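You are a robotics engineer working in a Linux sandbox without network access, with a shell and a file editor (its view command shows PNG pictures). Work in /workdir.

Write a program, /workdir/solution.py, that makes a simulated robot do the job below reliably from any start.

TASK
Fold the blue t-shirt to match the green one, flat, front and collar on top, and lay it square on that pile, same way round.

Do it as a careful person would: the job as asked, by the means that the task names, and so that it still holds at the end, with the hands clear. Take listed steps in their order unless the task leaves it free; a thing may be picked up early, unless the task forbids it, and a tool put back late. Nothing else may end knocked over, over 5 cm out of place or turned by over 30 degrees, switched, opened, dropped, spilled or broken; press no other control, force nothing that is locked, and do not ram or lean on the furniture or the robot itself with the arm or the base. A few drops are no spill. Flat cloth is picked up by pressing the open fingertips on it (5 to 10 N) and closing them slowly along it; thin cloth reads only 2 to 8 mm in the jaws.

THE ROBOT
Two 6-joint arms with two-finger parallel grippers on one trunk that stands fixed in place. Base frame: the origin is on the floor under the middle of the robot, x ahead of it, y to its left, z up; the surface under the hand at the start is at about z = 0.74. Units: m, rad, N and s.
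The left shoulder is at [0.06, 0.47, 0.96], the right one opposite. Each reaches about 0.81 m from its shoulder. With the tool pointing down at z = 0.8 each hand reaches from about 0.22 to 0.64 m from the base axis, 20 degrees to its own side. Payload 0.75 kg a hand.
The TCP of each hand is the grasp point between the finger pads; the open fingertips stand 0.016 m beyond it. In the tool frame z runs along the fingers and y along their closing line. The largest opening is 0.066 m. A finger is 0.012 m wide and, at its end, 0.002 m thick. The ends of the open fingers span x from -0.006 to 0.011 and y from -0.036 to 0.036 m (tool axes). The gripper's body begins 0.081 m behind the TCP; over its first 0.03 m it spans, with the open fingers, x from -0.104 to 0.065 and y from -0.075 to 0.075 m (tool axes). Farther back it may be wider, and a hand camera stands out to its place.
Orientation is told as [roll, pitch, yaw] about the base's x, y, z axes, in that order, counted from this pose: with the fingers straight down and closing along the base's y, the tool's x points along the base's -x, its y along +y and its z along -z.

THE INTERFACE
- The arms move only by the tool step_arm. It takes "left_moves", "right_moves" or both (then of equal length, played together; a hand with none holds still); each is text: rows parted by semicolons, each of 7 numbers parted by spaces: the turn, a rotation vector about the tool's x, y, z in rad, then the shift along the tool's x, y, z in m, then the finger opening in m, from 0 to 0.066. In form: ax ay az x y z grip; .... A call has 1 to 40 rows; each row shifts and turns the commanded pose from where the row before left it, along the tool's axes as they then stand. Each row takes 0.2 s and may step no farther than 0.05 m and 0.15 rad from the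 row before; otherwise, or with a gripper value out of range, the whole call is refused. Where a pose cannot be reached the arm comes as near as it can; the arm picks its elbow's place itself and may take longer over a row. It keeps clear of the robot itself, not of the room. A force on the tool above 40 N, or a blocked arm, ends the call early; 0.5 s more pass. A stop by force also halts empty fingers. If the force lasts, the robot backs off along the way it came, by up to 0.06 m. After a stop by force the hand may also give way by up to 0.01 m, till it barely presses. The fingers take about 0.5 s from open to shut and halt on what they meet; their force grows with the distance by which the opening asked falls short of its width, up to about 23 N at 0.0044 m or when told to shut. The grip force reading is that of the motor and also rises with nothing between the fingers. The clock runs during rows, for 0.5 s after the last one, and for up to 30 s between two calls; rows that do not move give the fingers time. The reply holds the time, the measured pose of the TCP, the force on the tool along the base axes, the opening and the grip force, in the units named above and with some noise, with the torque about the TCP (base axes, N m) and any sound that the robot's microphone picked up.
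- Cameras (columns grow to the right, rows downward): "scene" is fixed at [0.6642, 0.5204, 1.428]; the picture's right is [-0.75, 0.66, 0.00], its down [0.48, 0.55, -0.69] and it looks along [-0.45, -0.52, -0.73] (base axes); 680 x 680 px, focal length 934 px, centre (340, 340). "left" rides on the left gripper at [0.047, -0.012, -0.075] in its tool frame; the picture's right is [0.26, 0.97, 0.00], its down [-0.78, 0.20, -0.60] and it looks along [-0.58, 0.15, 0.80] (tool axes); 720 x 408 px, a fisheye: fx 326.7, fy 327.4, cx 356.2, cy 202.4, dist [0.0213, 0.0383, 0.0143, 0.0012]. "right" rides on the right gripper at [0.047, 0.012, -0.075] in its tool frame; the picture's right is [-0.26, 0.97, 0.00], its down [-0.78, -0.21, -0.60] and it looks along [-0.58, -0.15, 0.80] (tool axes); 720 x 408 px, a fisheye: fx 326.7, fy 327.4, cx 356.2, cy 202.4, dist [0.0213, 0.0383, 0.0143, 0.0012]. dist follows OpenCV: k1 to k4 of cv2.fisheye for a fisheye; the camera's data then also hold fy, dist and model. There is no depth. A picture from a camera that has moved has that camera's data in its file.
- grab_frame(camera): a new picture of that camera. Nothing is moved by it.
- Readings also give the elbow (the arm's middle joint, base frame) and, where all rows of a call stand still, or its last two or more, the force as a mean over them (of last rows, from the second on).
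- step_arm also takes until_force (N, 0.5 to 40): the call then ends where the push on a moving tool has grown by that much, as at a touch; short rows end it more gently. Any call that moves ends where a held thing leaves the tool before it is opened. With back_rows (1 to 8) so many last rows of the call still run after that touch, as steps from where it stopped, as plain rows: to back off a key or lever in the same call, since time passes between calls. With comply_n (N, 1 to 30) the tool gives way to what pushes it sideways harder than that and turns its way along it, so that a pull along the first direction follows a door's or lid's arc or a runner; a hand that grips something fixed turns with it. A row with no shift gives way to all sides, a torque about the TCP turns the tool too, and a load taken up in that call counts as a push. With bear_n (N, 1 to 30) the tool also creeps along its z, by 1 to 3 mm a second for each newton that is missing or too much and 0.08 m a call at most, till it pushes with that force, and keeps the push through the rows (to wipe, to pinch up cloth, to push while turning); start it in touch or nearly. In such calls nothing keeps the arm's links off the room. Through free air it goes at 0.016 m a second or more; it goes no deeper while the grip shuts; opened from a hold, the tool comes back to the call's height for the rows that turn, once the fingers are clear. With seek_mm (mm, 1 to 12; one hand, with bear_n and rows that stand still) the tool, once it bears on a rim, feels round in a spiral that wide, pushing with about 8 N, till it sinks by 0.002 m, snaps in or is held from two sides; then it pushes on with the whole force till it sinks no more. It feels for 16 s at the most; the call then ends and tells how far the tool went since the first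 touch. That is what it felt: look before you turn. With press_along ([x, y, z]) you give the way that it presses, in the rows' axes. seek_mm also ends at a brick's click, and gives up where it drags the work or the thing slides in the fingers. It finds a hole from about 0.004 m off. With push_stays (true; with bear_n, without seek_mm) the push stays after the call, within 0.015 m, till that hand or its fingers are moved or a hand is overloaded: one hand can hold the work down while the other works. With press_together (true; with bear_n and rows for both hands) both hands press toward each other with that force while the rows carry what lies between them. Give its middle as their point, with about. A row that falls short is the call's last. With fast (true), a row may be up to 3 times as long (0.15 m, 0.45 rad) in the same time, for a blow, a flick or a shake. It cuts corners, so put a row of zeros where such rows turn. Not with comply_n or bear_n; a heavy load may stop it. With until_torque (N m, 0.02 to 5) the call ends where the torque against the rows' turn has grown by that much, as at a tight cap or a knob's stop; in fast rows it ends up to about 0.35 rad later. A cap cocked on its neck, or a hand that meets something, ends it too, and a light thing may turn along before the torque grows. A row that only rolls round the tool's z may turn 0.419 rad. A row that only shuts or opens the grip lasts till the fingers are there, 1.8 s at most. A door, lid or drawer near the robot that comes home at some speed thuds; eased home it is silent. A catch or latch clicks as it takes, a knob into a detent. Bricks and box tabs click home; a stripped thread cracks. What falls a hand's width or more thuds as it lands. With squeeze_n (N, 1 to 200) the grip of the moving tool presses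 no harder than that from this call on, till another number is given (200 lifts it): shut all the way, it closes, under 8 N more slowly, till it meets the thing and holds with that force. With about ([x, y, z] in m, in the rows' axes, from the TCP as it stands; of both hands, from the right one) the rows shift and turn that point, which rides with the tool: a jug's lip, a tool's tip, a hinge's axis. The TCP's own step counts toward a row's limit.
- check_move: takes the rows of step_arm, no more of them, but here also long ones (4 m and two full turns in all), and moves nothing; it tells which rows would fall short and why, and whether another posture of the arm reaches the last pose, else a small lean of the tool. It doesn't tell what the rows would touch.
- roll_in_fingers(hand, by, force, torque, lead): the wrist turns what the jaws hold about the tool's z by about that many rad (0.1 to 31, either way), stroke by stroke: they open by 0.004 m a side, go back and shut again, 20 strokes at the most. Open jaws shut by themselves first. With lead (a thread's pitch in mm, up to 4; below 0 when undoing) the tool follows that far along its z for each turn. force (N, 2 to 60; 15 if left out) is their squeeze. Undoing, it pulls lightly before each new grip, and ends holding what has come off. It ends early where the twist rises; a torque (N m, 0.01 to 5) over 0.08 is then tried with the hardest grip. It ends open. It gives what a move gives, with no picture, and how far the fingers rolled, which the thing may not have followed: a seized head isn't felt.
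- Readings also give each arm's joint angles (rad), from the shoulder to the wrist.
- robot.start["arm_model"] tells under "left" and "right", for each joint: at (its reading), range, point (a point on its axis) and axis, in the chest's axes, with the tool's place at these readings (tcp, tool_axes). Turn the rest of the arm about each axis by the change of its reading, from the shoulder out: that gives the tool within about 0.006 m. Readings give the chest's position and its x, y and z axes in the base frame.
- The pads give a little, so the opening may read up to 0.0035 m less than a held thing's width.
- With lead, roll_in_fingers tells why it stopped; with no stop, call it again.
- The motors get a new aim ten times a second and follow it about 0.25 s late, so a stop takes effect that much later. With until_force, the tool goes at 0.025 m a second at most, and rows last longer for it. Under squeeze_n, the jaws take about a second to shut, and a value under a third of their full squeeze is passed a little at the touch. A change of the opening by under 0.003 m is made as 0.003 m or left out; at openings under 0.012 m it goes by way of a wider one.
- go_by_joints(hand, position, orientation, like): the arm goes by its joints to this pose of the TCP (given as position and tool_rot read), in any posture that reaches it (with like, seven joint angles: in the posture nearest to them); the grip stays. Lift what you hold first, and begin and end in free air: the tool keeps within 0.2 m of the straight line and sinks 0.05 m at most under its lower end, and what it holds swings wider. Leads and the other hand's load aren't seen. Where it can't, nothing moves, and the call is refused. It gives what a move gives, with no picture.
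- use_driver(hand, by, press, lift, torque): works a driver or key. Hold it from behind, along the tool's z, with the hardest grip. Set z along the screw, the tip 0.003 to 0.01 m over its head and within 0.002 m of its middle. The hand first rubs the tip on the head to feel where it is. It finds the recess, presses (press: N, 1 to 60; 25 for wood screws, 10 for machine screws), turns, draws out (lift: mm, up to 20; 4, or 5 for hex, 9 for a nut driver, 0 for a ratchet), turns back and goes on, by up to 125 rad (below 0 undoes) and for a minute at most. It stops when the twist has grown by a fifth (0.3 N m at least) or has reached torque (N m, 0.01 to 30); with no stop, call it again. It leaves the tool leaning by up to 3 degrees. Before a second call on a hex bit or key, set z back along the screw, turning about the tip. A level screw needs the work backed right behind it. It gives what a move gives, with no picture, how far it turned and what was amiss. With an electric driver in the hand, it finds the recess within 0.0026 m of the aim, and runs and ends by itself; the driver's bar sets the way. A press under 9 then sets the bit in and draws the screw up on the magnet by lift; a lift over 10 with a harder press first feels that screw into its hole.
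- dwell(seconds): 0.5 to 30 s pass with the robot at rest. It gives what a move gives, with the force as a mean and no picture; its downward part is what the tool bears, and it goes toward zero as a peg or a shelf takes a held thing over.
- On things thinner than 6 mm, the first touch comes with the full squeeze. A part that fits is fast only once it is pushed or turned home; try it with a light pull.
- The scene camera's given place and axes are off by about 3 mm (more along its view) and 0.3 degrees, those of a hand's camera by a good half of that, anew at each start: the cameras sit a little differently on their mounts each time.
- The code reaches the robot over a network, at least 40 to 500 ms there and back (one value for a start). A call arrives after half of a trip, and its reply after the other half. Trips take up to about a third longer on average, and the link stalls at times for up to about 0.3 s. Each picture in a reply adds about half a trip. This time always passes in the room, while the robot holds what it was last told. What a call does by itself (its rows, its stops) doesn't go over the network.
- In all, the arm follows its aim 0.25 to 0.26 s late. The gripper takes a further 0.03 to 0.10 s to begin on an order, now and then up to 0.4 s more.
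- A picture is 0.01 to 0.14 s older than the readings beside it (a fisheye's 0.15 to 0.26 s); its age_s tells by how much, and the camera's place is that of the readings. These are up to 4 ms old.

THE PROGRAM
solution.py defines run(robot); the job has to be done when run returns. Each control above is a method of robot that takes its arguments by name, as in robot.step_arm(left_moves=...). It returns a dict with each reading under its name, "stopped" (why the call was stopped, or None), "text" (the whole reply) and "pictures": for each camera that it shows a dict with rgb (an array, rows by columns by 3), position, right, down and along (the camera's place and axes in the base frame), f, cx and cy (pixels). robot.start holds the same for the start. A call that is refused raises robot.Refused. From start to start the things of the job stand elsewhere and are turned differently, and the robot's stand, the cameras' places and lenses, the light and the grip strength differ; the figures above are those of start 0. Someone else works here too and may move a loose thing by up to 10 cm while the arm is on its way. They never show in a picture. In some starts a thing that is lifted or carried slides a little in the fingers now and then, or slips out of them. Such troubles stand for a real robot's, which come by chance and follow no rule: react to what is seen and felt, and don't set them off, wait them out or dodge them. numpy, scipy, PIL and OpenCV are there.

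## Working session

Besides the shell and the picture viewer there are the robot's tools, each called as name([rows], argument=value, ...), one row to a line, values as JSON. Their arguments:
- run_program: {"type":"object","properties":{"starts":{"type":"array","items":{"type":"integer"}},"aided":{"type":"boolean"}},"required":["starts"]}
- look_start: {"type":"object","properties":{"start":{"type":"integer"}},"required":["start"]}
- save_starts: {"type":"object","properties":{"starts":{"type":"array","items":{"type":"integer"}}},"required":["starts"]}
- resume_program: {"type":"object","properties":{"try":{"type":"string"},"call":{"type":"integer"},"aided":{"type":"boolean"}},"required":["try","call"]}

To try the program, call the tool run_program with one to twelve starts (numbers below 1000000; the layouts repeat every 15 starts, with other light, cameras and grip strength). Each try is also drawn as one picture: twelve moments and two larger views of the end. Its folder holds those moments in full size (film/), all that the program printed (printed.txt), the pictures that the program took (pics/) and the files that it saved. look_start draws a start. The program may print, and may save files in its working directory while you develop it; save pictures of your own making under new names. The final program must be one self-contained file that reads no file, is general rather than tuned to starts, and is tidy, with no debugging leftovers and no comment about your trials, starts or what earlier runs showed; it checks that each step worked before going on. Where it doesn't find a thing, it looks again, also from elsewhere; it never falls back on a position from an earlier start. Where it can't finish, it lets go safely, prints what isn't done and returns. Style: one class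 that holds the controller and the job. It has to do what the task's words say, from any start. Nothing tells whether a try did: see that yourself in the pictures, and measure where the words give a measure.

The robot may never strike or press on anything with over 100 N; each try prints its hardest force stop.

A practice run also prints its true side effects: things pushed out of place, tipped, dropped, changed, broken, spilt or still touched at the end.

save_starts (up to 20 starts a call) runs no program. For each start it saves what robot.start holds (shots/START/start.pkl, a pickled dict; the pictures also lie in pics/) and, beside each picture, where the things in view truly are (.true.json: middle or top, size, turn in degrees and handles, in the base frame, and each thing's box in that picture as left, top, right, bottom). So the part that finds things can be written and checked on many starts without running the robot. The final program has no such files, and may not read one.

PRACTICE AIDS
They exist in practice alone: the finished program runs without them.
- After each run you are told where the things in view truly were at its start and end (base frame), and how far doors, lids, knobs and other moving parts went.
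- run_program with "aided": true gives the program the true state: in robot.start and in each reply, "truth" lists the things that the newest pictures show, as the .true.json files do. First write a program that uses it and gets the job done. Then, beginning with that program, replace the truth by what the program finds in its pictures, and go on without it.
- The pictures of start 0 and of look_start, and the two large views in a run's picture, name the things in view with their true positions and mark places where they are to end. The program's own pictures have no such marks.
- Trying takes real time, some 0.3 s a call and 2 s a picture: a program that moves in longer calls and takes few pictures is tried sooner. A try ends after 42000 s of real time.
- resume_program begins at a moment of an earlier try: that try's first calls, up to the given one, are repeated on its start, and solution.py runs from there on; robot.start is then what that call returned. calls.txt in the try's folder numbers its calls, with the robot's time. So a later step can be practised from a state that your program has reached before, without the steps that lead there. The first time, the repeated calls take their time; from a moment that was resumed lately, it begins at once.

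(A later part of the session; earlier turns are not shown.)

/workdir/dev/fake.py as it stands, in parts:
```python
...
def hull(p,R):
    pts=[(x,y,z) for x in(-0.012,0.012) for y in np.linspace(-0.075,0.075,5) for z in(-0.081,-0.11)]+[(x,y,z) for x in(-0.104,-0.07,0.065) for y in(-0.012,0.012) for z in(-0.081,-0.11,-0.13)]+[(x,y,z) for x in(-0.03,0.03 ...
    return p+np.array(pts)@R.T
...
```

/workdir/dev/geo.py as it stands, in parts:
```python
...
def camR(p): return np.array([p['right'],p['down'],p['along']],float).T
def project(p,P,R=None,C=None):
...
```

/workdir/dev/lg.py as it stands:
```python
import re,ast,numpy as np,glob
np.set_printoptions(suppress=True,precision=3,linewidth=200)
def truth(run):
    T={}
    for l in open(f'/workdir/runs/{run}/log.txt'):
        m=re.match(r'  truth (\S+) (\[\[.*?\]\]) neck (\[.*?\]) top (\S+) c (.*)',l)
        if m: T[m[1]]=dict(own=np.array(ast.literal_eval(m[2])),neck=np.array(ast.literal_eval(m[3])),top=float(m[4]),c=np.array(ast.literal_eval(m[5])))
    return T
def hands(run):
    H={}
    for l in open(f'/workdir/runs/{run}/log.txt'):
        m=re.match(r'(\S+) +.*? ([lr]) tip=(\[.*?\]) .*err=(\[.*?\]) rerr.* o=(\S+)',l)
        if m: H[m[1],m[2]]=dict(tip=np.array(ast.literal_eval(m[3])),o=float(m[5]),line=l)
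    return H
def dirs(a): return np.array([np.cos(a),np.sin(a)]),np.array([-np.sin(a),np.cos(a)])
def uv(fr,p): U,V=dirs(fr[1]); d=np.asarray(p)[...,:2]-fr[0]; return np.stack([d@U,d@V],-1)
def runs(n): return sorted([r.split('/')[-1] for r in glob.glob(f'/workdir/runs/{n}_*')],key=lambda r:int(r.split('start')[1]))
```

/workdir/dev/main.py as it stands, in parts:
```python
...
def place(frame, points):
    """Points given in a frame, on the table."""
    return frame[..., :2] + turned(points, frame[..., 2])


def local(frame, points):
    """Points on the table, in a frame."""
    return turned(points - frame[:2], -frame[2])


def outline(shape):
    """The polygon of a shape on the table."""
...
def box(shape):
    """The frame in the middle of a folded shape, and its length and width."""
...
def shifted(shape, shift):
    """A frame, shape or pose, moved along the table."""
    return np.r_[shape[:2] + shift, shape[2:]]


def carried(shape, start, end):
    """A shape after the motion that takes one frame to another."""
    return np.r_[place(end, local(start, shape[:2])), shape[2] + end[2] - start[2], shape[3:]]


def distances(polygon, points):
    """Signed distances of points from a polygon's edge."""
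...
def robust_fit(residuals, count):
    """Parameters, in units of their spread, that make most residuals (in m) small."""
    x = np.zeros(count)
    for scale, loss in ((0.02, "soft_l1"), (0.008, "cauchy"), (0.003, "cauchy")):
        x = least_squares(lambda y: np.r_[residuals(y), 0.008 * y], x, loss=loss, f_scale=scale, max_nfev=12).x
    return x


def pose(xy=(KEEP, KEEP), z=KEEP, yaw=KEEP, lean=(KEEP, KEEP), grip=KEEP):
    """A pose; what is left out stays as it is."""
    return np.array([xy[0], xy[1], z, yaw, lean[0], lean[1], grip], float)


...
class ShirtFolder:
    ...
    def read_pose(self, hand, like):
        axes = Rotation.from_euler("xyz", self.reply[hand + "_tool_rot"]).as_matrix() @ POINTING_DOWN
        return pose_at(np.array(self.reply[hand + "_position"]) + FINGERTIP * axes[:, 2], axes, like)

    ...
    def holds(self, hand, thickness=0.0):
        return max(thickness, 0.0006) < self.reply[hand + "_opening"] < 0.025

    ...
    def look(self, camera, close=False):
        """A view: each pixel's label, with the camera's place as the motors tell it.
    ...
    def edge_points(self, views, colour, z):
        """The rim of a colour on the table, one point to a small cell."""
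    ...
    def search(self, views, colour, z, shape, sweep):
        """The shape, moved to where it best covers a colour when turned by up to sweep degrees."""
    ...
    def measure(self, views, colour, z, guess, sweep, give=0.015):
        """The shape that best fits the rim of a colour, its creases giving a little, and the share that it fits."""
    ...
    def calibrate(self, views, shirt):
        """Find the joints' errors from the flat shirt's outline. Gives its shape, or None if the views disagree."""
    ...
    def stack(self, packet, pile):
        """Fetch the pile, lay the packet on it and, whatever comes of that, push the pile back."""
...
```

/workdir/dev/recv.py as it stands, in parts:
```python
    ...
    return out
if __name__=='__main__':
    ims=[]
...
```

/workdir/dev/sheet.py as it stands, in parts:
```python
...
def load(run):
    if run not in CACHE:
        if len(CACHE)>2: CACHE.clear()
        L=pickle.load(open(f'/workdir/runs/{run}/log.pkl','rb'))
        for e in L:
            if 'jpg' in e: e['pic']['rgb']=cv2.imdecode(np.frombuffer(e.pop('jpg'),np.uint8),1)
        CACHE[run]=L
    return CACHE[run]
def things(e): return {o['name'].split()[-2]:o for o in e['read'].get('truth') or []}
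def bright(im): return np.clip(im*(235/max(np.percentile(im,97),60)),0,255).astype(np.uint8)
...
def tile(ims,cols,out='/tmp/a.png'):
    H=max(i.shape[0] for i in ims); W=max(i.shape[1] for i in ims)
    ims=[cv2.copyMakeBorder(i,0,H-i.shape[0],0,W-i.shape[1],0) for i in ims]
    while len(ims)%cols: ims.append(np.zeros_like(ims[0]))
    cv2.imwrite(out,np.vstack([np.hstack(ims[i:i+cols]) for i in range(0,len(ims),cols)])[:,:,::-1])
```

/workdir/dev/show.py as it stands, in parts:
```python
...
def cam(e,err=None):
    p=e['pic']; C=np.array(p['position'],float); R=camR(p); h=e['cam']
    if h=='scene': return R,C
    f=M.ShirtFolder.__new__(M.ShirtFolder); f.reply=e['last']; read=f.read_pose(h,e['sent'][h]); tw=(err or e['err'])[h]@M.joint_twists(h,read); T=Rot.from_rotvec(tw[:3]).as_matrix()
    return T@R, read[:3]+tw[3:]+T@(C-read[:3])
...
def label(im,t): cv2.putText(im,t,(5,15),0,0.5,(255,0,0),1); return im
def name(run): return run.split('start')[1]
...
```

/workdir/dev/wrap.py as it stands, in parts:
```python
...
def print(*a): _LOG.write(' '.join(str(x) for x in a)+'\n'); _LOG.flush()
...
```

run_program(starts=[30,31,32,33,34,35,37,38,39,40,43,44])

```text
start 30: the program ran to its end; ended at 199 s after 111 calls; force stops 0; side effects: none; picture: runs/021_start30/film.png
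truly, at the start (base frame, m): blue t-shirt middle [0.522, 0.172, 0.742], its own corners (two of the hem, then the upper outer ends) [[0.268, 0.043, 0.742], [0.319, 0.372, 0.742], [0.675, 0.403, 0.743], [0.596, -0.095, 0.743]], the middle of its top edge [0.722, 0.141, 0.742], 100% lying open; folded green t-shirt middle [0.499, -0.256, 0.771], turned -83.0 degrees; folded red t-shirt middle [0.501, -0.26, 0.75], turned -85.0 degrees
truly, at the end (base frame, m): blue t-shirt middle [0.484, -0.246, 0.795], its own corners (two of the hem, then the upper outer ends) [[0.554, -0.173, 0.79], [0.592, -0.297, 0.791], [0.51, -0.205, 0.795], [0.518, -0.276, 0.805]], the middle of its top edge [0.599, -0.222, 0.783], 29% lying open; folded green t-shirt middle [0.506, -0.241, 0.771], turned -79.0 degrees; folded red t-shirt middle [0.506, -0.235, 0.75], turned -79.0 degrees

start 31: the program ran to its end; ended at 305 s after 133 calls; force stops 0; side effects: none; picture: runs/021_start31/film.png
truly, at the start (base frame, m): blue t-shirt middle [0.526, 0.11, 0.742], its own corners (two of the hem, then the upper outer ends) [[0.332, -0.099, 0.742], [0.266, 0.227, 0.742], [0.588, 0.38, 0.743], [0.689, -0.114, 0.743]], the middle of its top edge [0.725, 0.151, 0.742], 100% lying open; folded green t-shirt middle [0.572, -0.359, 0.771], turned -112.0 degrees; folded red t-shirt middle [0.566, -0.362, 0.75], turned -114.0 degrees
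truly, at the end (base frame, m): blue t-shirt middle [0.549, -0.365, 0.795], its own corners (two of the hem, then the upper outer ends) [[0.63, -0.357, 0.795], [0.592, -0.477, 0.777], [0.605, -0.322, 0.795], [0.575, -0.429, 0.804]], the middle of its top edge [0.654, -0.431, 0.783], 29% lying open; folded green t-shirt middle [0.571, -0.363, 0.771], turned -110.0 degrees; folded red t-shirt middle [0.567, -0.362, 0.75], turned -110.0 degrees

start 32: the program ran to its end; ended at 234 s after 111 calls; force stops 0; side effects: none; picture: runs/021_start32/film.png
truly, at the start (base frame, m): blue t-shirt middle [0.522, 0.084, 0.742], its own corners (two of the hem, then the upper outer ends) [[0.25, -0.001, 0.742], [0.354, 0.315, 0.742], [0.71, 0.288, 0.743], [0.552, -0.192, 0.743]], the middle of its top edge [0.714, 0.02, 0.742], 100% lying open
truly, at the end (base frame, m): blue t-shirt middle [0.389, -0.394, 0.795], its own corners (two of the hem, then the upper outer ends) [[0.455, -0.323, 0.787], [0.478, -0.443, 0.793], [0.4, -0.343, 0.791], [0.451, -0.432, 0.805]], the middle of its top edge [0.516, -0.391, 0.783], 29% lying open; folded green t-shirt middle [0.416, -0.401, 0.771], turned -81.0 degrees; folded red t-shirt middle [0.417, -0.389, 0.75], turned -82.0 degrees

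start 33: the program ran to its end; ended at 293 s after 150 calls; force stops 0; side effects: none; picture: runs/021_start33/film.png
truly, at the start (base frame, m): blue t-shirt middle [0.435, 0.184, 0.742], its own corners (two of the hem, then the upper outer ends) [[0.193, 0.033, 0.742], [0.215, 0.365, 0.742], [0.566, 0.428, 0.743], [0.533, -0.076, 0.743]], the middle of its top edge [0.637, 0.17, 0.742], 100% lying open; folded green t-shirt middle [0.457, -0.265, 0.771], turned -112.0 degrees; folded red t-shirt middle [0.451, -0.268, 0.75], turned -115.0 degrees
truly, at the end (base frame, m): blue t-shirt middle [0.404, -0.257, 0.794], its own corners (two of the hem, then the upper outer ends) [[0.499, -0.245, 0.788], [0.469, -0.34, 0.787], [0.454, -0.227, 0.798], [0.427, -0.298, 0.798]], the middle of its top edge [0.51, -0.314, 0.783], 29% lying open; folded green t-shirt middle [0.426, -0.261, 0.771], turned -110.0 degrees; folded red t-shirt middle [0.424, -0.261, 0.75], turned -110.0 degrees

start 34: the program ran to its end; ended at 198 s after 111 calls; force stops 0; side effects: none; picture: runs/021_start34/film.png
truly, at the start (base frame, m): blue t-shirt middle [0.481, 0.144, 0.742], its own corners (two of the hem, then the upper outer ends) [[0.291, -0.069, 0.742], [0.219, 0.256, 0.742], [0.538, 0.416, 0.743], [0.648, -0.077, 0.743]], the middle of its top edge [0.679, 0.188, 0.742], 100% lying open; folded green t-shirt middle [0.378, -0.325, 0.771], turned -99.0 degrees; folded red t-shirt middle [0.375, -0.339, 0.75], turned -101.0 degrees
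truly, at the end (base frame, m): blue t-shirt middle [0.358, -0.331, 0.794], its own corners (two of the hem, then the upper outer ends) [[0.475, -0.287, 0.787], [0.419, -0.418, 0.785], [0.405, -0.299, 0.79], [0.394, -0.386, 0.801]], the middle of its top edge [0.468, -0.369, 0.783], 29% lying open; folded green t-shirt middle [0.377, -0.322, 0.771], turned -102.0 degrees; folded red t-shirt middle [0.377, -0.327, 0.75], turned -103.0 degrees

start 35: the program ran to its end; ended at 285 s after 141 calls; force stops 0; side effects: none; picture: runs/021_start35/film.png
truly, at the start (base frame, m): blue t-shirt middle [0.427, -0.062, 0.742], its own corners (two of the hem, then the upper outer ends) [[0.185, -0.212, 0.742], [0.207, 0.12, 0.742], [0.559, 0.182, 0.743], [0.524, -0.321, 0.743]], the middle of its top edge [0.629, -0.075, 0.742], 100% lying open; folded green t-shirt middle [0.44, -0.46, 0.771], turned -59.0 degrees
truly, at the end (base frame, m): blue t-shirt middle [0.424, -0.468, 0.794], its own corners (two of the hem, then the upper outer ends) [[0.482, -0.373, 0.79], [0.52, -0.469, 0.79], [0.44, -0.405, 0.8], [0.484, -0.488, 0.793]], the middle of its top edge [0.516, -0.394, 0.783], 29% lying open; folded green t-shirt middle [0.44, -0.46, 0.771], turned -57.0 degrees; folded red t-shirt middle [0.438, -0.466, 0.75], turned -58.0 degrees

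start 37: the program ran to its end; ended at 225 s after 117 calls; force stops 0; side effects: none; picture: runs/021_start37/film.png
truly, at the start (base frame, m): blue t-shirt middle [0.43, 0.061, 0.742], its own corners (two of the hem, then the upper outer ends) [[0.186, -0.086, 0.742], [0.213, 0.246, 0.742], [0.565, 0.303, 0.743], [0.524, -0.2, 0.743]], the middle of its top edge [0.632, 0.045, 0.742], 100% lying open
truly, at the end (base frame, m): blue t-shirt middle [0.444, -0.405, 0.794], its own corners (two of the hem, then the upper outer ends) [[0.534, -0.369, 0.793], [0.523, -0.479, 0.79], [0.476, -0.355, 0.8], [0.473, -0.47, 0.8]], the middle of its top edge [0.561, -0.443, 0.783], 28% lying open; folded green t-shirt middle [0.461, -0.407, 0.771], turned -104.0 degrees; folded red t-shirt middle [0.461, -0.412, 0.75], turned -104.0 degrees

start 38: the program ran to its end; ended at 234 s after 119 calls; force stops 0; side effects: none; picture: runs/021_start38/film.png
truly, at the start (base frame, m): blue t-shirt middle [0.516, 0.193, 0.742], its own corners (two of the hem, then the upper outer ends) [[0.298, 0.01, 0.742], [0.273, 0.342, 0.742], [0.612, 0.453, 0.743], [0.65, -0.05, 0.743]], the middle of its top edge [0.718, 0.209, 0.742], 100% lying open; folded green t-shirt middle [0.4, -0.335, 0.771], turned -88.0 degrees; folded red t-shirt middle [0.4, -0.342, 0.75], turned -90.0 degrees
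truly, at the end (base frame, m): blue t-shirt middle [0.383, -0.335, 0.794], its own corners (two of the hem, then the upper outer ends) [[0.472, -0.258, 0.785], [0.465, -0.404, 0.791], [0.415, -0.286, 0.791], [0.437, -0.372, 0.792]], the middle of its top edge [0.505, -0.322, 0.783], 30% lying open; folded green t-shirt middle [0.405, -0.336, 0.771], turned -85.0 degrees; folded red t-shirt middle [0.407, -0.332, 0.75], turned -86.0 degrees

start 39: the program ran to its end; ended at 209 s after 117 calls; force stops 0; side effects: none; picture: runs/021_start39/film.png
truly, at the start (base frame, m): blue t-shirt middle [0.513, 0.174, 0.742], its own corners (two of the hem, then the upper outer ends) [[0.281, 0.008, 0.742], [0.282, 0.341, 0.742], [0.628, 0.426, 0.743], [0.627, -0.079, 0.743]], the middle of its top edge [0.716, 0.174, 0.742], 100% lying open; folded green t-shirt middle [0.441, -0.314, 0.771], turned -87.0 degrees; folded red t-shirt middle [0.442, -0.321, 0.75], turned -90.0 degrees
truly, at the end (base frame, m): blue t-shirt middle [0.422, -0.307, 0.796], its own corners (two of the hem, then the upper outer ends) [[0.513, -0.264, 0.799], [0.489, -0.372, 0.784], [0.456, -0.255, 0.792], [0.455, -0.355, 0.808]], the middle of its top edge [0.548, -0.297, 0.782], 29% lying open; folded green t-shirt middle [0.433, -0.303, 0.771], turned -88.0 degrees; folded red t-shirt middle [0.437, -0.303, 0.75], turned -88.0 degrees

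start 40: the program ran to its end; ended at 234 s after 117 calls; force stops 0; side effects: none; picture: runs/021_start40/film.png
truly, at the start (base frame, m): blue t-shirt middle [0.453, 0.169, 0.742], its own corners (two of the hem, then the upper outer ends) [[0.184, 0.075, 0.742], [0.278, 0.395, 0.742], [0.635, 0.378, 0.743], [0.491, -0.105, 0.743]], the middle of its top edge [0.647, 0.112, 0.742], 100% lying open; folded green t-shirt middle [0.421, -0.257, 0.771], turned -89.0 degrees; folded red t-shirt middle [0.42, -0.266, 0.75], turned -92.0 degrees
truly, at the end (base frame, m): blue t-shirt middle [0.391, -0.25, 0.795], its own corners (two of the hem, then the upper outer ends) [[0.466, -0.197, 0.793], [0.482, -0.318, 0.786], [0.419, -0.211, 0.8], [0.433, -0.301, 0.795]], the middle of its top edge [0.517, -0.251, 0.783], 30% lying open; folded green t-shirt middle [0.416, -0.251, 0.771], turned -91.0 degrees; folded red t-shirt middle [0.417, -0.252, 0.75], turned -91.0 degrees

start 43: the program ran to its end; ended at 211 s after 117 calls; force stops 0; side effects: none; picture: runs/021_start43/film.png
truly, at the start (base frame, m): blue t-shirt middle [0.467, 0.211, 0.742], its own corners (two of the hem, then the upper outer ends) [[0.217, 0.075, 0.742], [0.258, 0.405, 0.742], [0.612, 0.447, 0.743], [0.55, -0.053, 0.743]], the middle of its top edge [0.668, 0.186, 0.742], 100% lying open; folded green t-shirt middle [0.394, -0.259, 0.771], turned -84.0 degrees; folded red t-shirt middle [0.396, -0.264, 0.75], turned -87.0 degrees
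truly, at the end (base frame, m): blue t-shirt middle [0.38, -0.252, 0.797], its own corners (two of the hem, then the upper outer ends) [[0.461, -0.185, 0.787], [0.47, -0.308, 0.788], [0.395, -0.187, 0.795], [0.437, -0.273, 0.791]], the middle of its top edge [0.498, -0.214, 0.783], 27% lying open; folded green t-shirt middle [0.392, -0.261, 0.771], turned -87.0 degrees; folded red t-shirt middle [0.395, -0.26, 0.75], turned -88.0 degrees

start 44: the program ran to its end; ended at 209 s after 117 calls; force stops 0; side effects: none; picture: runs/021_start44/film.png
truly, at the start (base frame, m): blue t-shirt middle [0.435, 0.058, 0.742], its own corners (two of the hem, then the upper outer ends) [[0.206, -0.112, 0.742], [0.201, 0.221, 0.742], [0.545, 0.312, 0.743], [0.554, -0.193, 0.743]], the middle of its top edge [0.638, 0.061, 0.742], 100% lying open; folded green t-shirt middle [0.456, -0.423, 0.771], turned -105.0 degrees; folded red t-shirt middle [0.452, -0.431, 0.75], turned -108.0 degrees
truly, at the end (base frame, m): blue t-shirt middle [0.437, -0.408, 0.792], its own corners (two of the hem, then the upper outer ends) [[0.554, -0.364, 0.788], [0.506, -0.505, 0.79], [0.49, -0.374, 0.789], [0.452, -0.464, 0.793]], the middle of its top edge [0.553, -0.432, 0.783], 30% lying open; folded green t-shirt middle [0.452, -0.417, 0.771], turned -110.0 degrees; folded red t-shirt middle [0.455, -0.415, 0.75], turned -108.0 degrees
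```

```bash
cd /workdir/runs; ls 021_start33 ; cat 021_*/printed.txt; ls 021_start33/pics | tail -8; cat 021_start33/pics/$(ls 021_start33/pics | grep json | tail -1); echo; cat /workdir/dev/geo.py; paste -sd' ' <(awk '{print $1":"$2":"substr($4,1,1)}' 021_start33/calls.txt)
```

```text
calls.txt
film
film.png
pics
printed.txt
solution.py
167_right.json
167_right.png
169_right.json
169_right.png
176_right.json
176_right.png
178_right.json
178_right.png
{"position": [0.3528, -0.1998, 1.1362], "right": [0.6263, 0.7787, -0.0385], "down": [0.6945, -0.5348, 0.4813], "along": [0.3542, -0.3282, -0.8757], "f": 326.7, "cx": 356.2, "cy": 202.4, "fy": 327.4, "dist": [0.0213, 0.0383, 0.0143, 0.0012], "model": "fisheye", "age_s": 0.18}
import numpy as np, cv2, pickle, json
from scipy.spatial.transform import Rotation as Rot
def camR(p): return np.array([p['right'],p['down'],p['along']],float).T
def project(p,P,R=None,C=None):
    R=camR(p) if R is None else R
    C=np.array(p['position']) if C is None else C
    q=(np.asarray(P,float)-C)@R
    if p.get('model')=='fisheye':
        r=np.hypot(q[...,0],q[...,1])+1e-12; th=np.arctan2(r,q[...,2]); k=p['dist']; t2=th*th
        d=th*(1+t2*(k[0]+t2*(k[1]+t2*(k[2]+t2*k[3]))))
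        return np.stack([p['cx']+p['f']*d*q[...,0]/r,p['cy']+p['fy']*d*q[...,1]/r],-1)
    z=np.where(q[...,2]>1e-3,q[...,2],1e-3)
    return np.stack([p['cx']+p['f']*q[...,0]/z,p['cy']+p['f']*q[...,1]/z],-1)
def rays(p,uv):
    uv=np.asarray(uv,float)
    x=(uv[...,0]-p['cx'])/p['f']; y=(uv[...,1]-p['cy'])/p.get('fy',p['f'])
    if p.get('model')=='fisheye':
        d=np.hypot(x,y)+1e-12; th=d.copy(); k=p['dist']
        for _ in range(8):
            t2=th*th
            th=th-(th*(1+t2*(k[0]+t2*(k[1]+t2*(k[2]+t2*k[3]))))-d)/(1+t2*(3*k[0]+t2*(5*k[1]+t2*(7*k[2]+t2*9*k[3]))))
        return np.stack([np.sin(th)*x/d,np.sin(th)*y/d,np.cos(th)],-1)
    v=np.stack([x,y,np.ones_like(x)],-1); return v/np.linalg.norm(v,axis=-1,keepdims=True)
def onplane(p,uv,z,R=None,C=None):
    R=camR(p) if R is None else R
    C=np.array(p['position']) if C is None else C
    d=rays(p,uv)@R.T
    return C+d*((z-C[2])/d[...,2])[...,None]
def ortho(p,z=0.742,x=(0.05,1.05),y=(-0.8,0.8),res=0.002,R=None,C=None):
    X,Y=np.meshgrid(np.arange(x[1],x[0],-res),np.arange(y[1],y[0],-res),indexing='ij')
    uv=project(p,np.stack([X,Y,np.full_like(X,z)],-1),R,C).astype(np.float32)
    return cv2.remap(p['rgb'],uv[...,0],uv[...,1],cv2.INTER_LINEAR)
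def topx(P,x=(0.05,1.05),y=(-0.8,0.8),res=0.002):
    return (int(round((y[1]-P[1])/res)),int(round((x[1]-P[0])/res)))
def load_start(i):
    s=pickle.load(open(f'/workdir/shots/{i}/start.pkl','rb')); T={}
    for c in ['scene','left','right']:
        for o in json.load(open(f'/workdir/shots/{i}/pics/000_{c}.true.json'))['things']: T[o['name']]=o
    return s,T
1:3.3:s 2:3.5:g 3:4.1:g 4:4.6:g 5:7.0:s 6:7.2:g 7:7.6:g 8:10.7:s 9:10.9:g 10:11.3:g 11:14.5:s 12:14.7:g 13:15.1:g 14:19.3:s 15:21.4:s 16:21.7:g 17:23.4:s 18:23.6:g 19:28.1:s 20:28.3:g 21:28.7:g 22:32.7:s 23:34.3:s 24:35.6:s 25:38.6:s 26:38.9:g 27:39.2:g 28:42.7:s 29:44.4:s 30:44.7:g 31:45.1:g 32:47.5:s 33:48.4:s 34:49.6:s 35:52.6:s 36:56.1:s 37:57.7:s 38:59.3:s 39:64.1:s 40:64.4:g 41:64.8:g 42:68.1:s 43:69.7:s 44:69.9:g 45:70.3:g 46:72.7:s 47:74.0:s 48:76.2:s 49:80.1:s 50:86.2:s 51:87.6:s 52:92.6:s 53:92.9:g 54:93.3:g 55:96.1:s 56:97.7:s 57:97.9:g 58:98.3:g 59:100.8:s 60:102.8:s 61:105.6:s 62:108.8:s 63:109.9:s 64:111.3:s 65:114.0:s 66:114.3:g 67:114.7:g 68:120.8:s 69:124.8:s 70:126.1:s 71:131.3:s 72:131.6:g 73:132.0:g 74:137.8:s 75:141.8:s 76:143.1:s 77:148.3:s 78:148.6:g 79:148.9:g 80:151.6:s 81:155.6:s 82:155.8:g 83:157.5:s 84:157.8:g 85:162.9:s 86:165.0:s 87:167.1:s 88:168.3:s 89:171.8:s 90:172.1:g 91:173.8:s 92:174.0:g 93:179.4:s 94:182.7:s 95:184.6:s 96:185.8:s 97:189.3:s 98:189.6:g 99:191.3:s 100:191.5:g 101:194.5:s 102:196.4:s 103:196.7:g 104:197.1:g 105:199.8:s 106:201.4:s 107:204.3:s 108:207.9:s 109:210.3:s 110:213.2:s 111:214.4:s 112:216.4:s 113:219.7:s 114:223.3:s 115:223.5:g 116:225.2:s 117:225.5:g 118:230.6:s 119:234.1:s 120:236.2:s 121:237.4:s 122:240.7:s 123:241.0:g 124:242.7:s 125:242.9:g 126:248.2:s 127:249.7:s 128:251.7:s 129:252.9:s 130:256.2:s 131:256.5:g 132:258.2:s 133:258.4:g 134:263.7:s 135:265.5:s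 136:267.4:s 137:268.6:s 138:272.1:s 139:272.4:g 140:274.1:s 141:274.4:g 142:279.2:s 143:280.8:s 144:282.8:s 145:284.0:s 146:287.3:s 147:287.6:g 148:289.3:s 149:289.5:g 150:292.4:s
```

```bash
cd /workdir/dev; export PYTHONPATH=.:$PYTHONPATH; mkdir -p ends; cat > ends/021.txt <<'EOF'
30 .484 -.246 .599 -.222 .506 -.241 -79
31 .549 -.365 .654 -.431 .571 -.363 -110
32 .389 -.394 .516 -.391 .416 -.401 -81
33 .404 -.257 .510 -.314 .426 -.261 -110
34 .358 -.331 .468 -.369 .377 -.322 -102
35 .424 -.468 .516 -.394 .440 -.460 -57
37 .444 -.405 .561 -.443 .461 -.407 -104
38 .383 -.335 .505 -.322 .405 -.336 -85
39 .422 -.307 .548 -.297 .433 -.303 -88
40 .391 -.250 .517 -.251 .416 -.251 -91
43 .380 -.252 .498 -.214 .392 -.261 -87
44 .437 -.408 .553 -.432 .452 -.417 -110
EOF
cat > un.py <<'EOF'
import sys,glob,json,numpy as np,cv2
from geo import *
from sheet import bright,tile
import main as M
from scipy.spatial.transform import Rotation as Rot
MOUNT={'left':(np.array([0.047,-0.012,-0.075]),np.array([[0.26,0.97,0],[-0.78,0.20,-0.60],[-0.58,0.15,0.80]]).T),'right':(np.array([0.047,0.012,-0.075]),np.array([[-0.26,0.97,0],[-0.78,-0.21,-0.60],[-0.58,-0.15,0.80]]).T)}
def pics(run):
    out=[]
    for j in sorted(glob.glob(f'/workdir/runs/{run}/pics/*.json')):
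        b=j.split('/')[-1][:-5]
        if b.startswith('000') or b.endswith('true'): continue
        out.append((b.split('_')[1],j))
    return out
def pic(j):
    p=json.load(open(j)); p['rgb']=cv2.imread(j[:-4]+'png')[:,:,::-1].copy(); return p
class Replay(M.ShirtFolder):
    def __init__(s,run):
        s.list=pics(run); s.robot=s; s.rays={}; s.fingers={}; s.joint_errors={h:np.zeros(6) for h in M.SIDE}; s.reply={}; s.sent={h:M.pose(yaw=0.0,grip=M.OPEN) for h in M.SIDE}
        v=[s.view(i) for i in range(9)]; s.shirt=s.calibrate(v,s.search(v,M.BLUE,M.TABLE,np.r_[0,0,0,M.LIES_OPEN,M.LIES_OPEN],60))
    def grab_frame(s,camera): return {'pictures':{camera:s.p}}
    def view(s,i,close=False):
        c,j=s.list[i]; s.p=p=pic(j)
        if c in MOUNT:
            R=Rot.from_matrix(camR(p)@MOUNT[c][1].T).as_matrix(); s.reply.update({c+'_position':np.array(p['position'])-R@MOUNT[c][0],c+'_tool_rot':Rot.from_matrix(R@M.POINTING_DOWN).as_euler('xyz'),c+'_opening':M.OPEN})
        v=s.look(c,close); v['pic']=p; v['R'],v['C']=v['axes'],v['place']
        if c in MOUNT:
            tw=s.joint_errors[c]@v['twists']; T=Rot.from_rotvec(tw[:3]).as_matrix(); v['R'],v['C']=T@v['axes'],v['tip']+tw[3:]+T@(v['place']-v['tip'])
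        return v
def inframe(v,fr,z,half=0.16,res=0.001,what='rgb'):
    U,W=np.meshgrid(np.arange(half,-half,-res),np.arange(half,-half,-res),indexing='ij'); P=M.place(fr,np.stack([U,W],-1))
    uv=project(v['pic'],np.dstack([P,np.full_like(U,z)]),v['R'],v['C']).astype(np.float32)
    return cv2.remap(bright(v['pic']['rgb']) if what=='rgb' else v['labels'],uv[...,0],uv[...,1],cv2.INTER_LINEAR if what=='rgb' else cv2.INTER_NEAREST)
if __name__=='__main__':
    n=sys.argv[1]; ims=[]
    for l in open(f'ends/{n}.txt'):
        a=l.split(); k=a[0]; a=np.array(a[1:],float); f=Replay(f'{n}_start{k}'); fr=np.r_[a[4:6],np.radians(a[6]+90)]
        vs=[f.view(-2),f.view(-1)]; g=np.r_[0,0,0,M.FOLDED,M.FOLDED]; sh,share=f.measure(vs,M.BLUE,0.790,M.carried(g,M.box(g)[0],fr),20)
        # collar alone fixes the picture against the true neck
        pts=f.edge_points(vs[1:],M.BLUE,0.783); nk=M.place(sh,(0.436,0)); pts=pts[np.linalg.norm(pts-nk,axis=1)<0.065]
        x=M.robust_fit(lambda x:M.distances(M.outline(sh),pts-0.02*x),2); off=nk+0.02*x-a[2:4]; fr2=M.shifted(fr,off)
        im=inframe(vs[1],fr2,0.792); m=inframe(vs[1],fr2,0.792,what='l'); blue=(m==M.BLUE).astype(np.uint8); blue=cv2.morphologyEx(blue,cv2.MORPH_OPEN,np.ones((3,3)))
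        c=max(cv2.findContours(blue,cv2.RETR_EXTERNAL,cv2.CHAIN_APPROX_NONE)[0],key=cv2.contourArea); hull=cv2.fillPoly(blue*0,[c],1); uv=160-c[:,0,::-1]
        e=[uv[:,0].max()-114.5,-uv[:,0].min()-114.5,uv[:,1].max()-94.5,-uv[:,1].min()-94.5]; (cx,cy),(w,h),ang=cv2.minAreaRect(c); ang=(ang+45)%90-45
        rows=np.where(hull.any(1))[0]; rr=rows[25:-12]; Lp=np.array([160-np.where(hull[r])[0].min() for r in rr]); Rp=np.array([np.where(hull[r])[0].max()-160 for r in rr])
        tilt=np.polyfit(rr,(Lp-Rp)/2,1)[0]*(rr-rr.mean()); stick=max((Lp-tilt).max()-np.median(Lp-tilt),(Rp+tilt).max()-np.median(Rp+tilt))
        nv=M.local(fr,a[2:4])*1000; mid=M.local(fr,a[:2])*1000
        print(f'{k} size {e[0]+e[1]+229:.0f}x{e[2]+e[3]+189:.0f} (body {np.median(Lp+Rp):.0f}) edges far {e[0]:+.0f} near {e[1]:+.0f} L {e[2]:+.0f} R {e[3]:+.0f} | turn {-ang:+.1f} fill {hull.sum()/w/h:.2f} out {stick:.0f} | neck u {nv[0]:.0f} v {nv[1]:+.0f} off-middle {nv[1]-(e[2]-e[3])/2:+.0f} | mid {mid.round()} cam {np.round(off*1000)}')
        cv2.rectangle(im,(160-94,160-114),(160+94,160+114),(0,200,0),1); cv2.putText(im,k,(5,15),0,0.5,(255,0,0),1); cv2.circle(im,(int(160-nv[1]),int(160-nv[0])),2,(255,0,0),-1); ims.append(cv2.resize(im,None,fx=1.2,fy=1.2,interpolation=cv2.INTER_CUBIC))
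    tile(ims,4)
EOF
python3 un.py 021
```

```text
30 size 234x193 (body 185) edges far -8 near +12 L +0 R +4 | turn +2.7 fill 0.89 out 5 | neck u 95 v +1 off-middle +2 | mid [-23.  -1.] cam [3. 3.]
31 size 240x196 (body 182) edges far +4 near +8 L -8 R +16 | turn -5.7 fill 0.87 out 11 | neck u 101 v -36 off-middle -24 | mid [-20.  -9.] cam [-3.  4.]
32 size 243x190 (body 183) edges far +0 near +14 L +10 R -8 | turn -1.2 fill 0.91 out 5 | neck u 100 v -6 off-middle -15 | mid [-26.  11.] cam [7. 2.]
33 size 242x203 (body 188) edges far -2 near +14 L +0 R +14 | turn -3.3 fill 0.90 out 6 | neck u 97 v -21 off-middle -15 | mid [-22.  -4.] cam [-1. -2.]
34 size 237x207 (body 192) edges far -2 near +10 L -8 R +26 | turn -6.6 fill 0.88 out 7 | neck u 99 v -27 off-middle -11 | mid [-17. -13.] cam [-12.  -6.]
35 size 230x195 (body 186) edges far -2 near +4 L +4 R +2 | turn +3.1 fill 0.90 out 5 | neck u 100 v +14 off-middle +12 | mid [-18.   2.] cam [-1. -1.]
37 size 236x189 (body 179) edges far +0 near +6 L -4 R +4 | turn +3.4 fill 0.91 out 4 | neck u 106 v -11 off-middle -6 | mid [-17.  -2.] cam [-9.  1.]
38 size 238x203 (body 194) edges far -4 near +12 L +8 R +6 | turn -0.0 fill 0.90 out 5 | neck u 101 v +5 off-middle +4 | mid [-22.   3.] cam [-0.  0.]
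39 size 232x197 (body 184) edges far +8 near -6 L -4 R +12 | turn -2.2 fill 0.90 out 11 | neck u 115 v +2 off-middle +9 | mid [-11.  -4.] cam [ 2. -0.]
40 size 238x199 (body 192) edges far -4 near +12 L +8 R +2 | turn -0.0 fill 0.92 out 5 | neck u 101 v +2 off-middle -2 | mid [-25.   1.] cam [-4. -1.]
43 size 235x198 (body 181) edges far +12 near -6 L +10 R -2 | turn +6.8 fill 0.86 out 7 | neck u 108 v +41 off-middle +35 | mid [-12.  10.] cam [-1.  0.]
44 size 236x201 (body 191) edges far +0 near +6 L +10 R +2 | turn +2.0 fill 0.90 out 4 | neck u 100 v +20 off-middle +17 | mid [-17.   3.] cam [-2.  3.]
```

View /tmp/a.png

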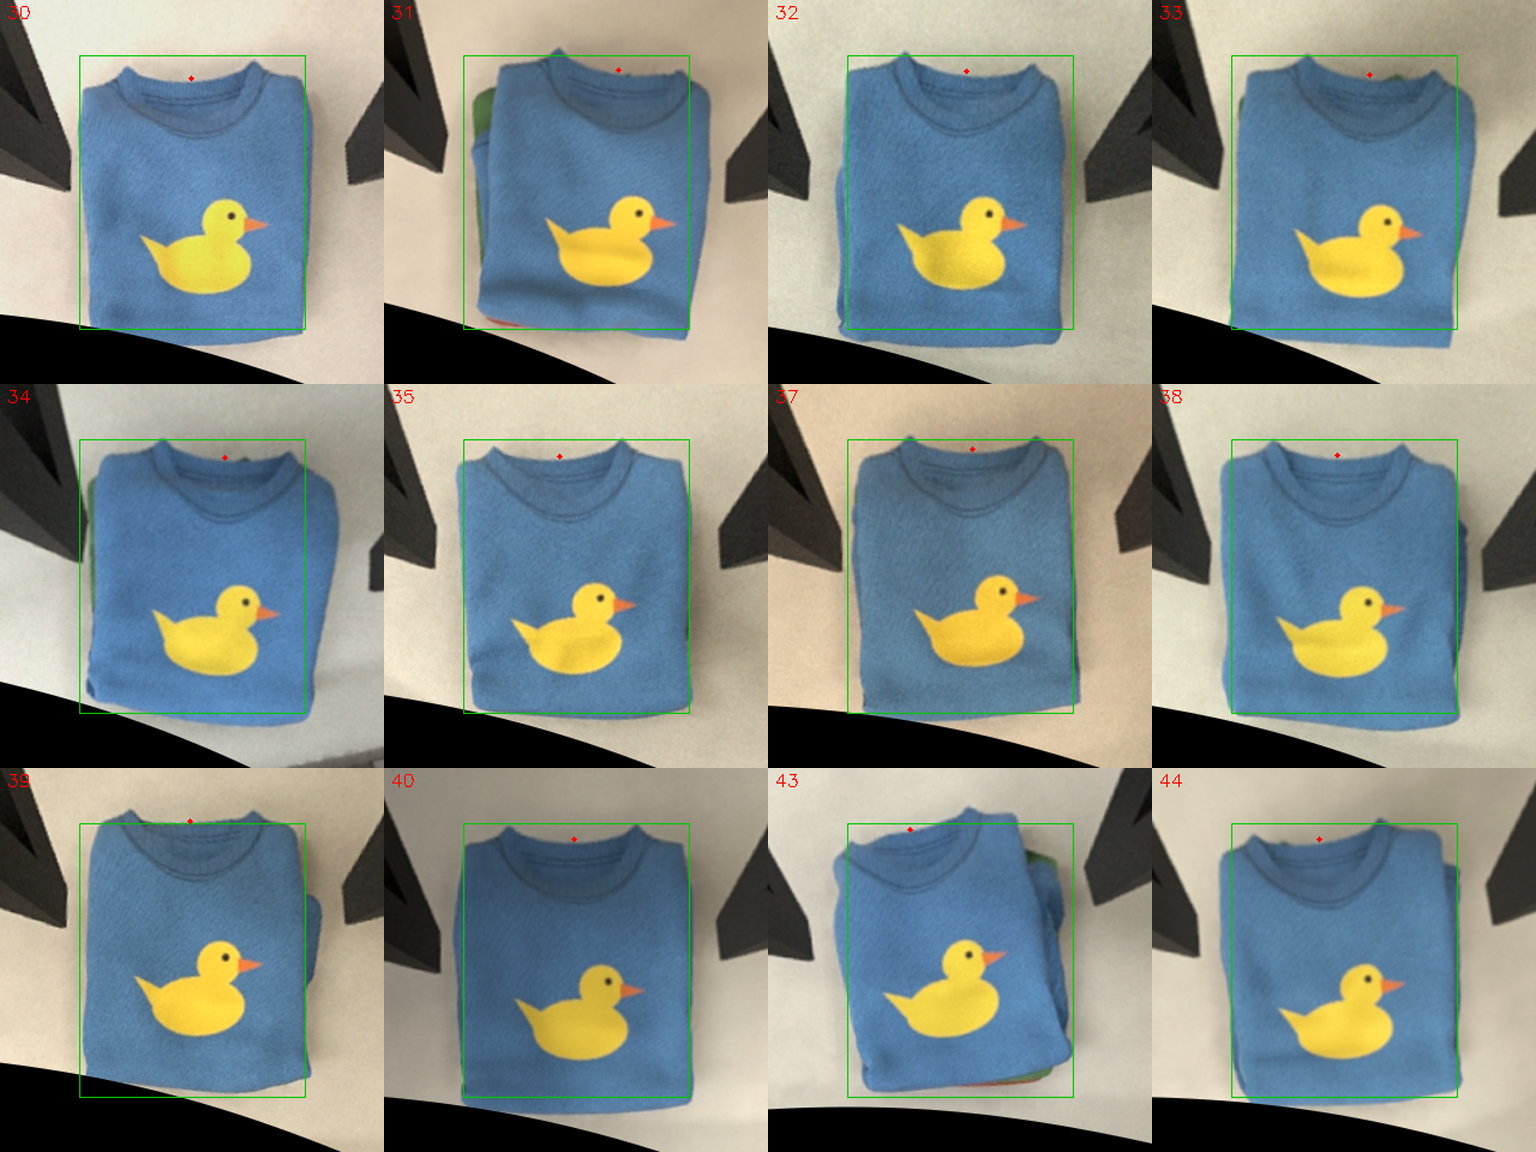

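```bash
cd /workdir/dev; export PYTHONPATH=.:$PYTHONPATH; cat > hv.py <<'EOF'
import sys
from show import *
ims=[]
for k in sys.argv[2:]:
    L=[e for e in load(f'{sys.argv[1]}_start{k}') if e['tag'] in('Theld',) and e['cam']!='scene']
    for e in L:
        im=bright(e['pic']['rgb']); R,C=cam(e); b=things(e).get('blue')
        if b:
            for p,c in [(b['neck'],(255,0,0))]+[(q,(255,255,0)) for q in b['own_corners'][:2]]: cv2.circle(im,tuple(project(e['pic'],np.array(p),R,C).astype(int).tolist()),4,c,-1)
        ims.append(label(cv2.resize(im,None,fx=0.55,fy=0.55,interpolation=cv2.INTER_AREA),f"{k} {e['cam'][0]} {e['n']}"))
tile(ims,4)
EOF
python3 hv.py 020 18 20 26
```

```text
(no output)
```

View /tmp/a.png

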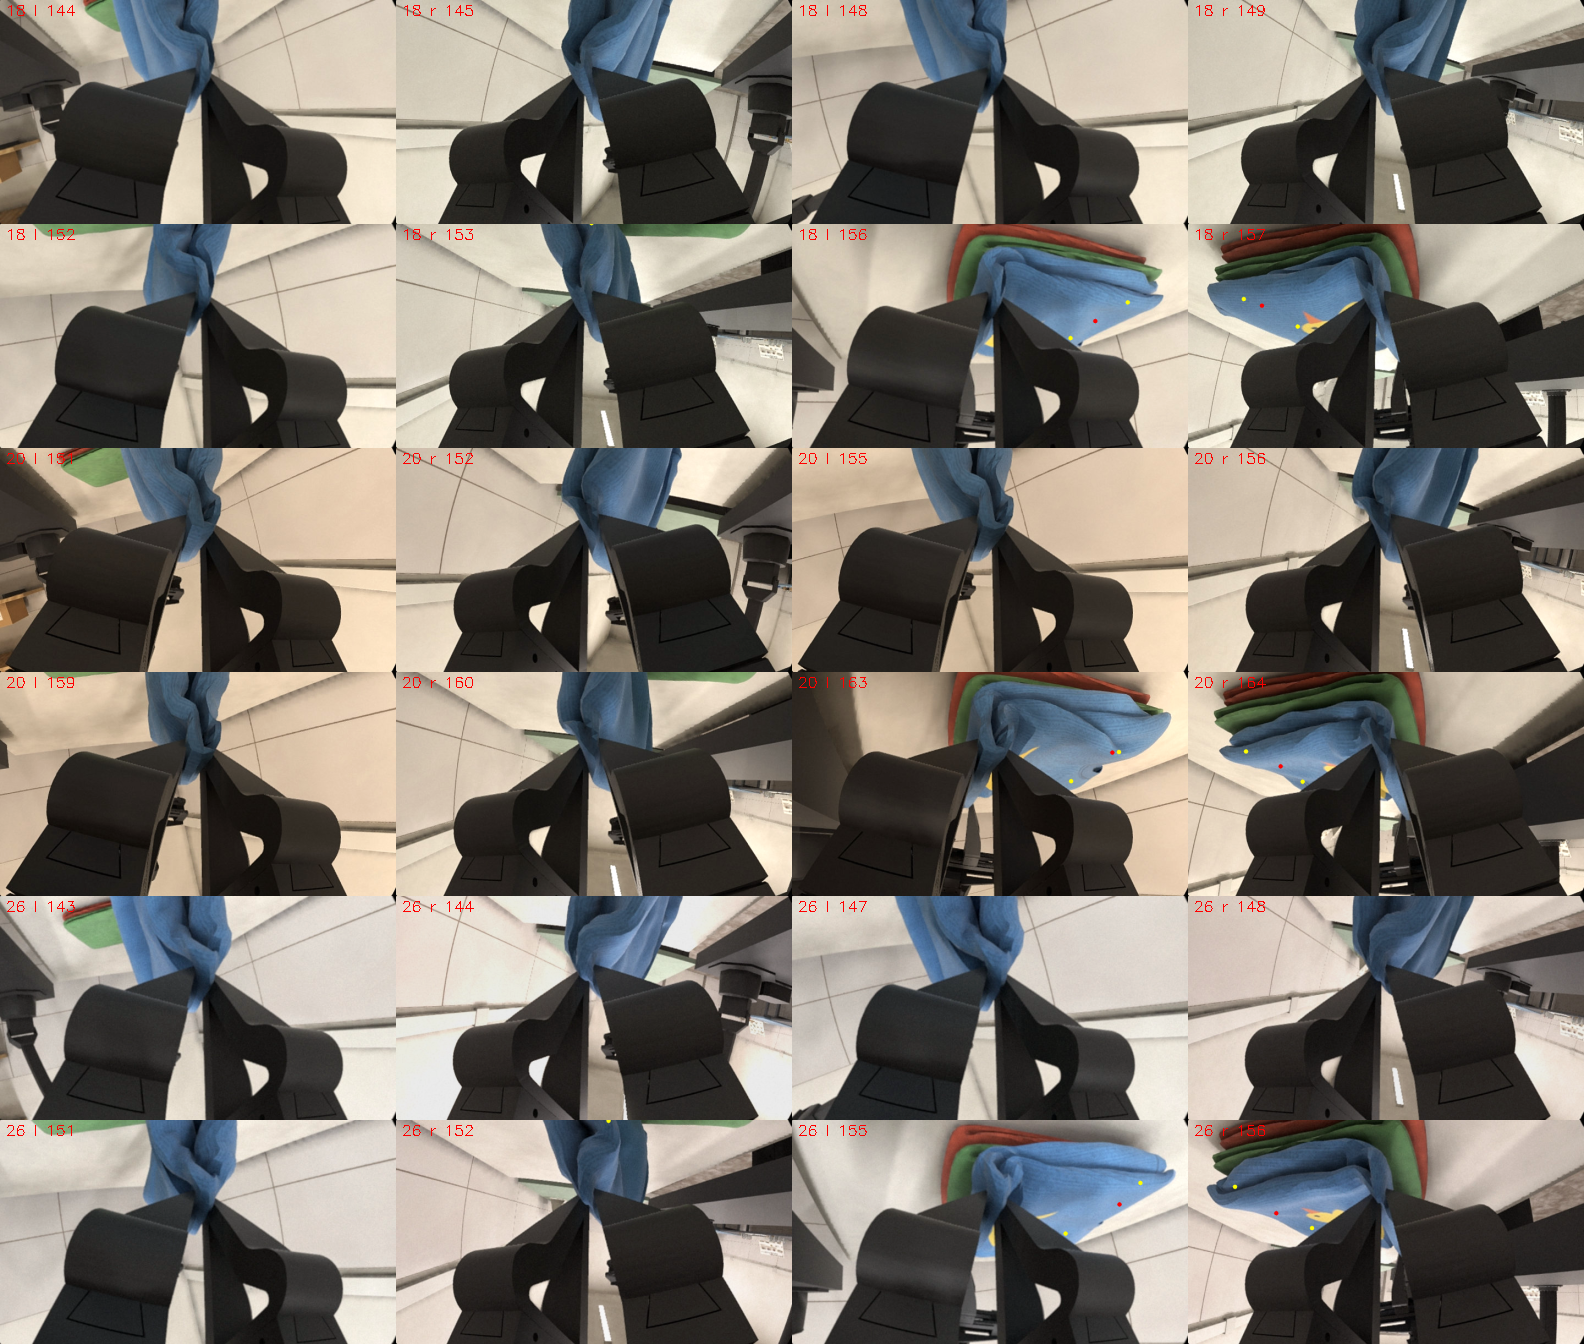

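```bash
cd /workdir/dev; export PYTHONPATH=.:$PYTHONPATH; cat > hs.py <<'EOF'
import sys
from show import *
from lg import runs
ims=[]
for r in runs(sys.argv[1]):
    L=[e for e in load(r) if e['tag'] in('Theld',) and e['cam']=='scene']
    for e in L[-4:-2]:
        im=bright(e['pic']['rgb']); b=things(e).get('blue')
        if b:
            for p,c in [(b['neck'],(255,0,0))]: cv2.circle(im,tuple(project(e['pic'],np.array(p)).astype(int).tolist()),5,c,-1)
        ims.append(label(cv2.resize(im,None,fx=0.4,fy=0.4,interpolation=cv2.INTER_AREA),f"{name(r)} {np.round(e['pic']['position'],2)}"))
tile(ims,6)
EOF
python3 hs.py 020; python3 - <<'EOF'
import glob,json,numpy as np
for f in sorted(glob.glob('/workdir/runs/021_*/pics/000_scene.json'))+sorted(glob.glob('/workdir/runs/018_*/pics/000_scene.json')):
    p=json.load(open(f)); C=np.array(p['position']); a=np.array(p['along']); print(f.split('/')[3],C.round(2),(C+a*(0.74-C[2])/a[2]).round(2)[:2],round(np.degrees(np.arctan2(-a[1],-a[0]))),round(np.degrees(np.arcsin(-a[2]))),p['f'])
EOF
```

```text
021_start30 [0.76 0.11 1.48] [0.26 0.23] -13 55 934.1
021_start31 [0.92 0.28 1.29] [0.18 0.09] 15 36 934.1
021_start32 [0.73 0.35 1.42] [ 0.21 -0.01] 35 47 887.6
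021_start33 [0.75 0.42 1.33] [0.16 0.04] 33 40 934.1
021_start34 [0.72 0.57 1.38] [0.15 0.04] 43 39 934.1
021_start35 [ 0.39 -0.52  1.38] [0.25 0.14] -78 44 934.1
021_start37 [0.78 0.13 1.47] [0.15 0.16] -3 49 774.4
021_start38 [-0.15  0.42  1.25] [ 0.85 -0.08] 154 24 895.4
021_start39 [0.8  0.04 1.45] [0.24 0.12] -7 51 934.1
021_start40 [0.68 0.4  1.41] [0.18 0.05] 35 47 910.7
021_start43 [0.58 0.44 1.47] [0.27 0.03] 53 55 934.1
021_start44 [0.88 0.15 1.27] [0.09 0.02] 9 34 934.1
018_start0 [0.66 0.52 1.43] [0.24 0.03] 49 47 934.1
018_start1 [0.58 0.61 1.26] [ 0.3  -0.16] 70 32 934.1
018_start10 [0.81 0.51 1.25] [0.06 0.09] 29 31 934.1
018_start11 [0.86 0.27 1.31] [0.15 0.06] 16 37 922.5
018_start13 [0.75 0.51 1.43] [0.17 0.07] 37 43 934.1
018_start14 [0.73 0.28 1.41] [ 0.2  -0.08] 35 47 934.1
018_start2 [0.73 0.46 1.36] [ 0.23 -0.07] 47 40 934.1
018_start3 [-0.13  0.4   1.38] [0.66 0.01] 154 36 880.2
018_start5 [ 0.66 -0.45  1.27] [0.19 0.17] -52 34 934.1
018_start6 [0.86 0.25 1.27] [ 0.12 -0.01] 19 34 934.1
018_start7 [0.7  0.08 1.45] [ 0.18 -0.06] 15 53 934.1
018_start9 [ 0.79 -0.05  1.44] [0.22 0.14] -18 49 934.1
```

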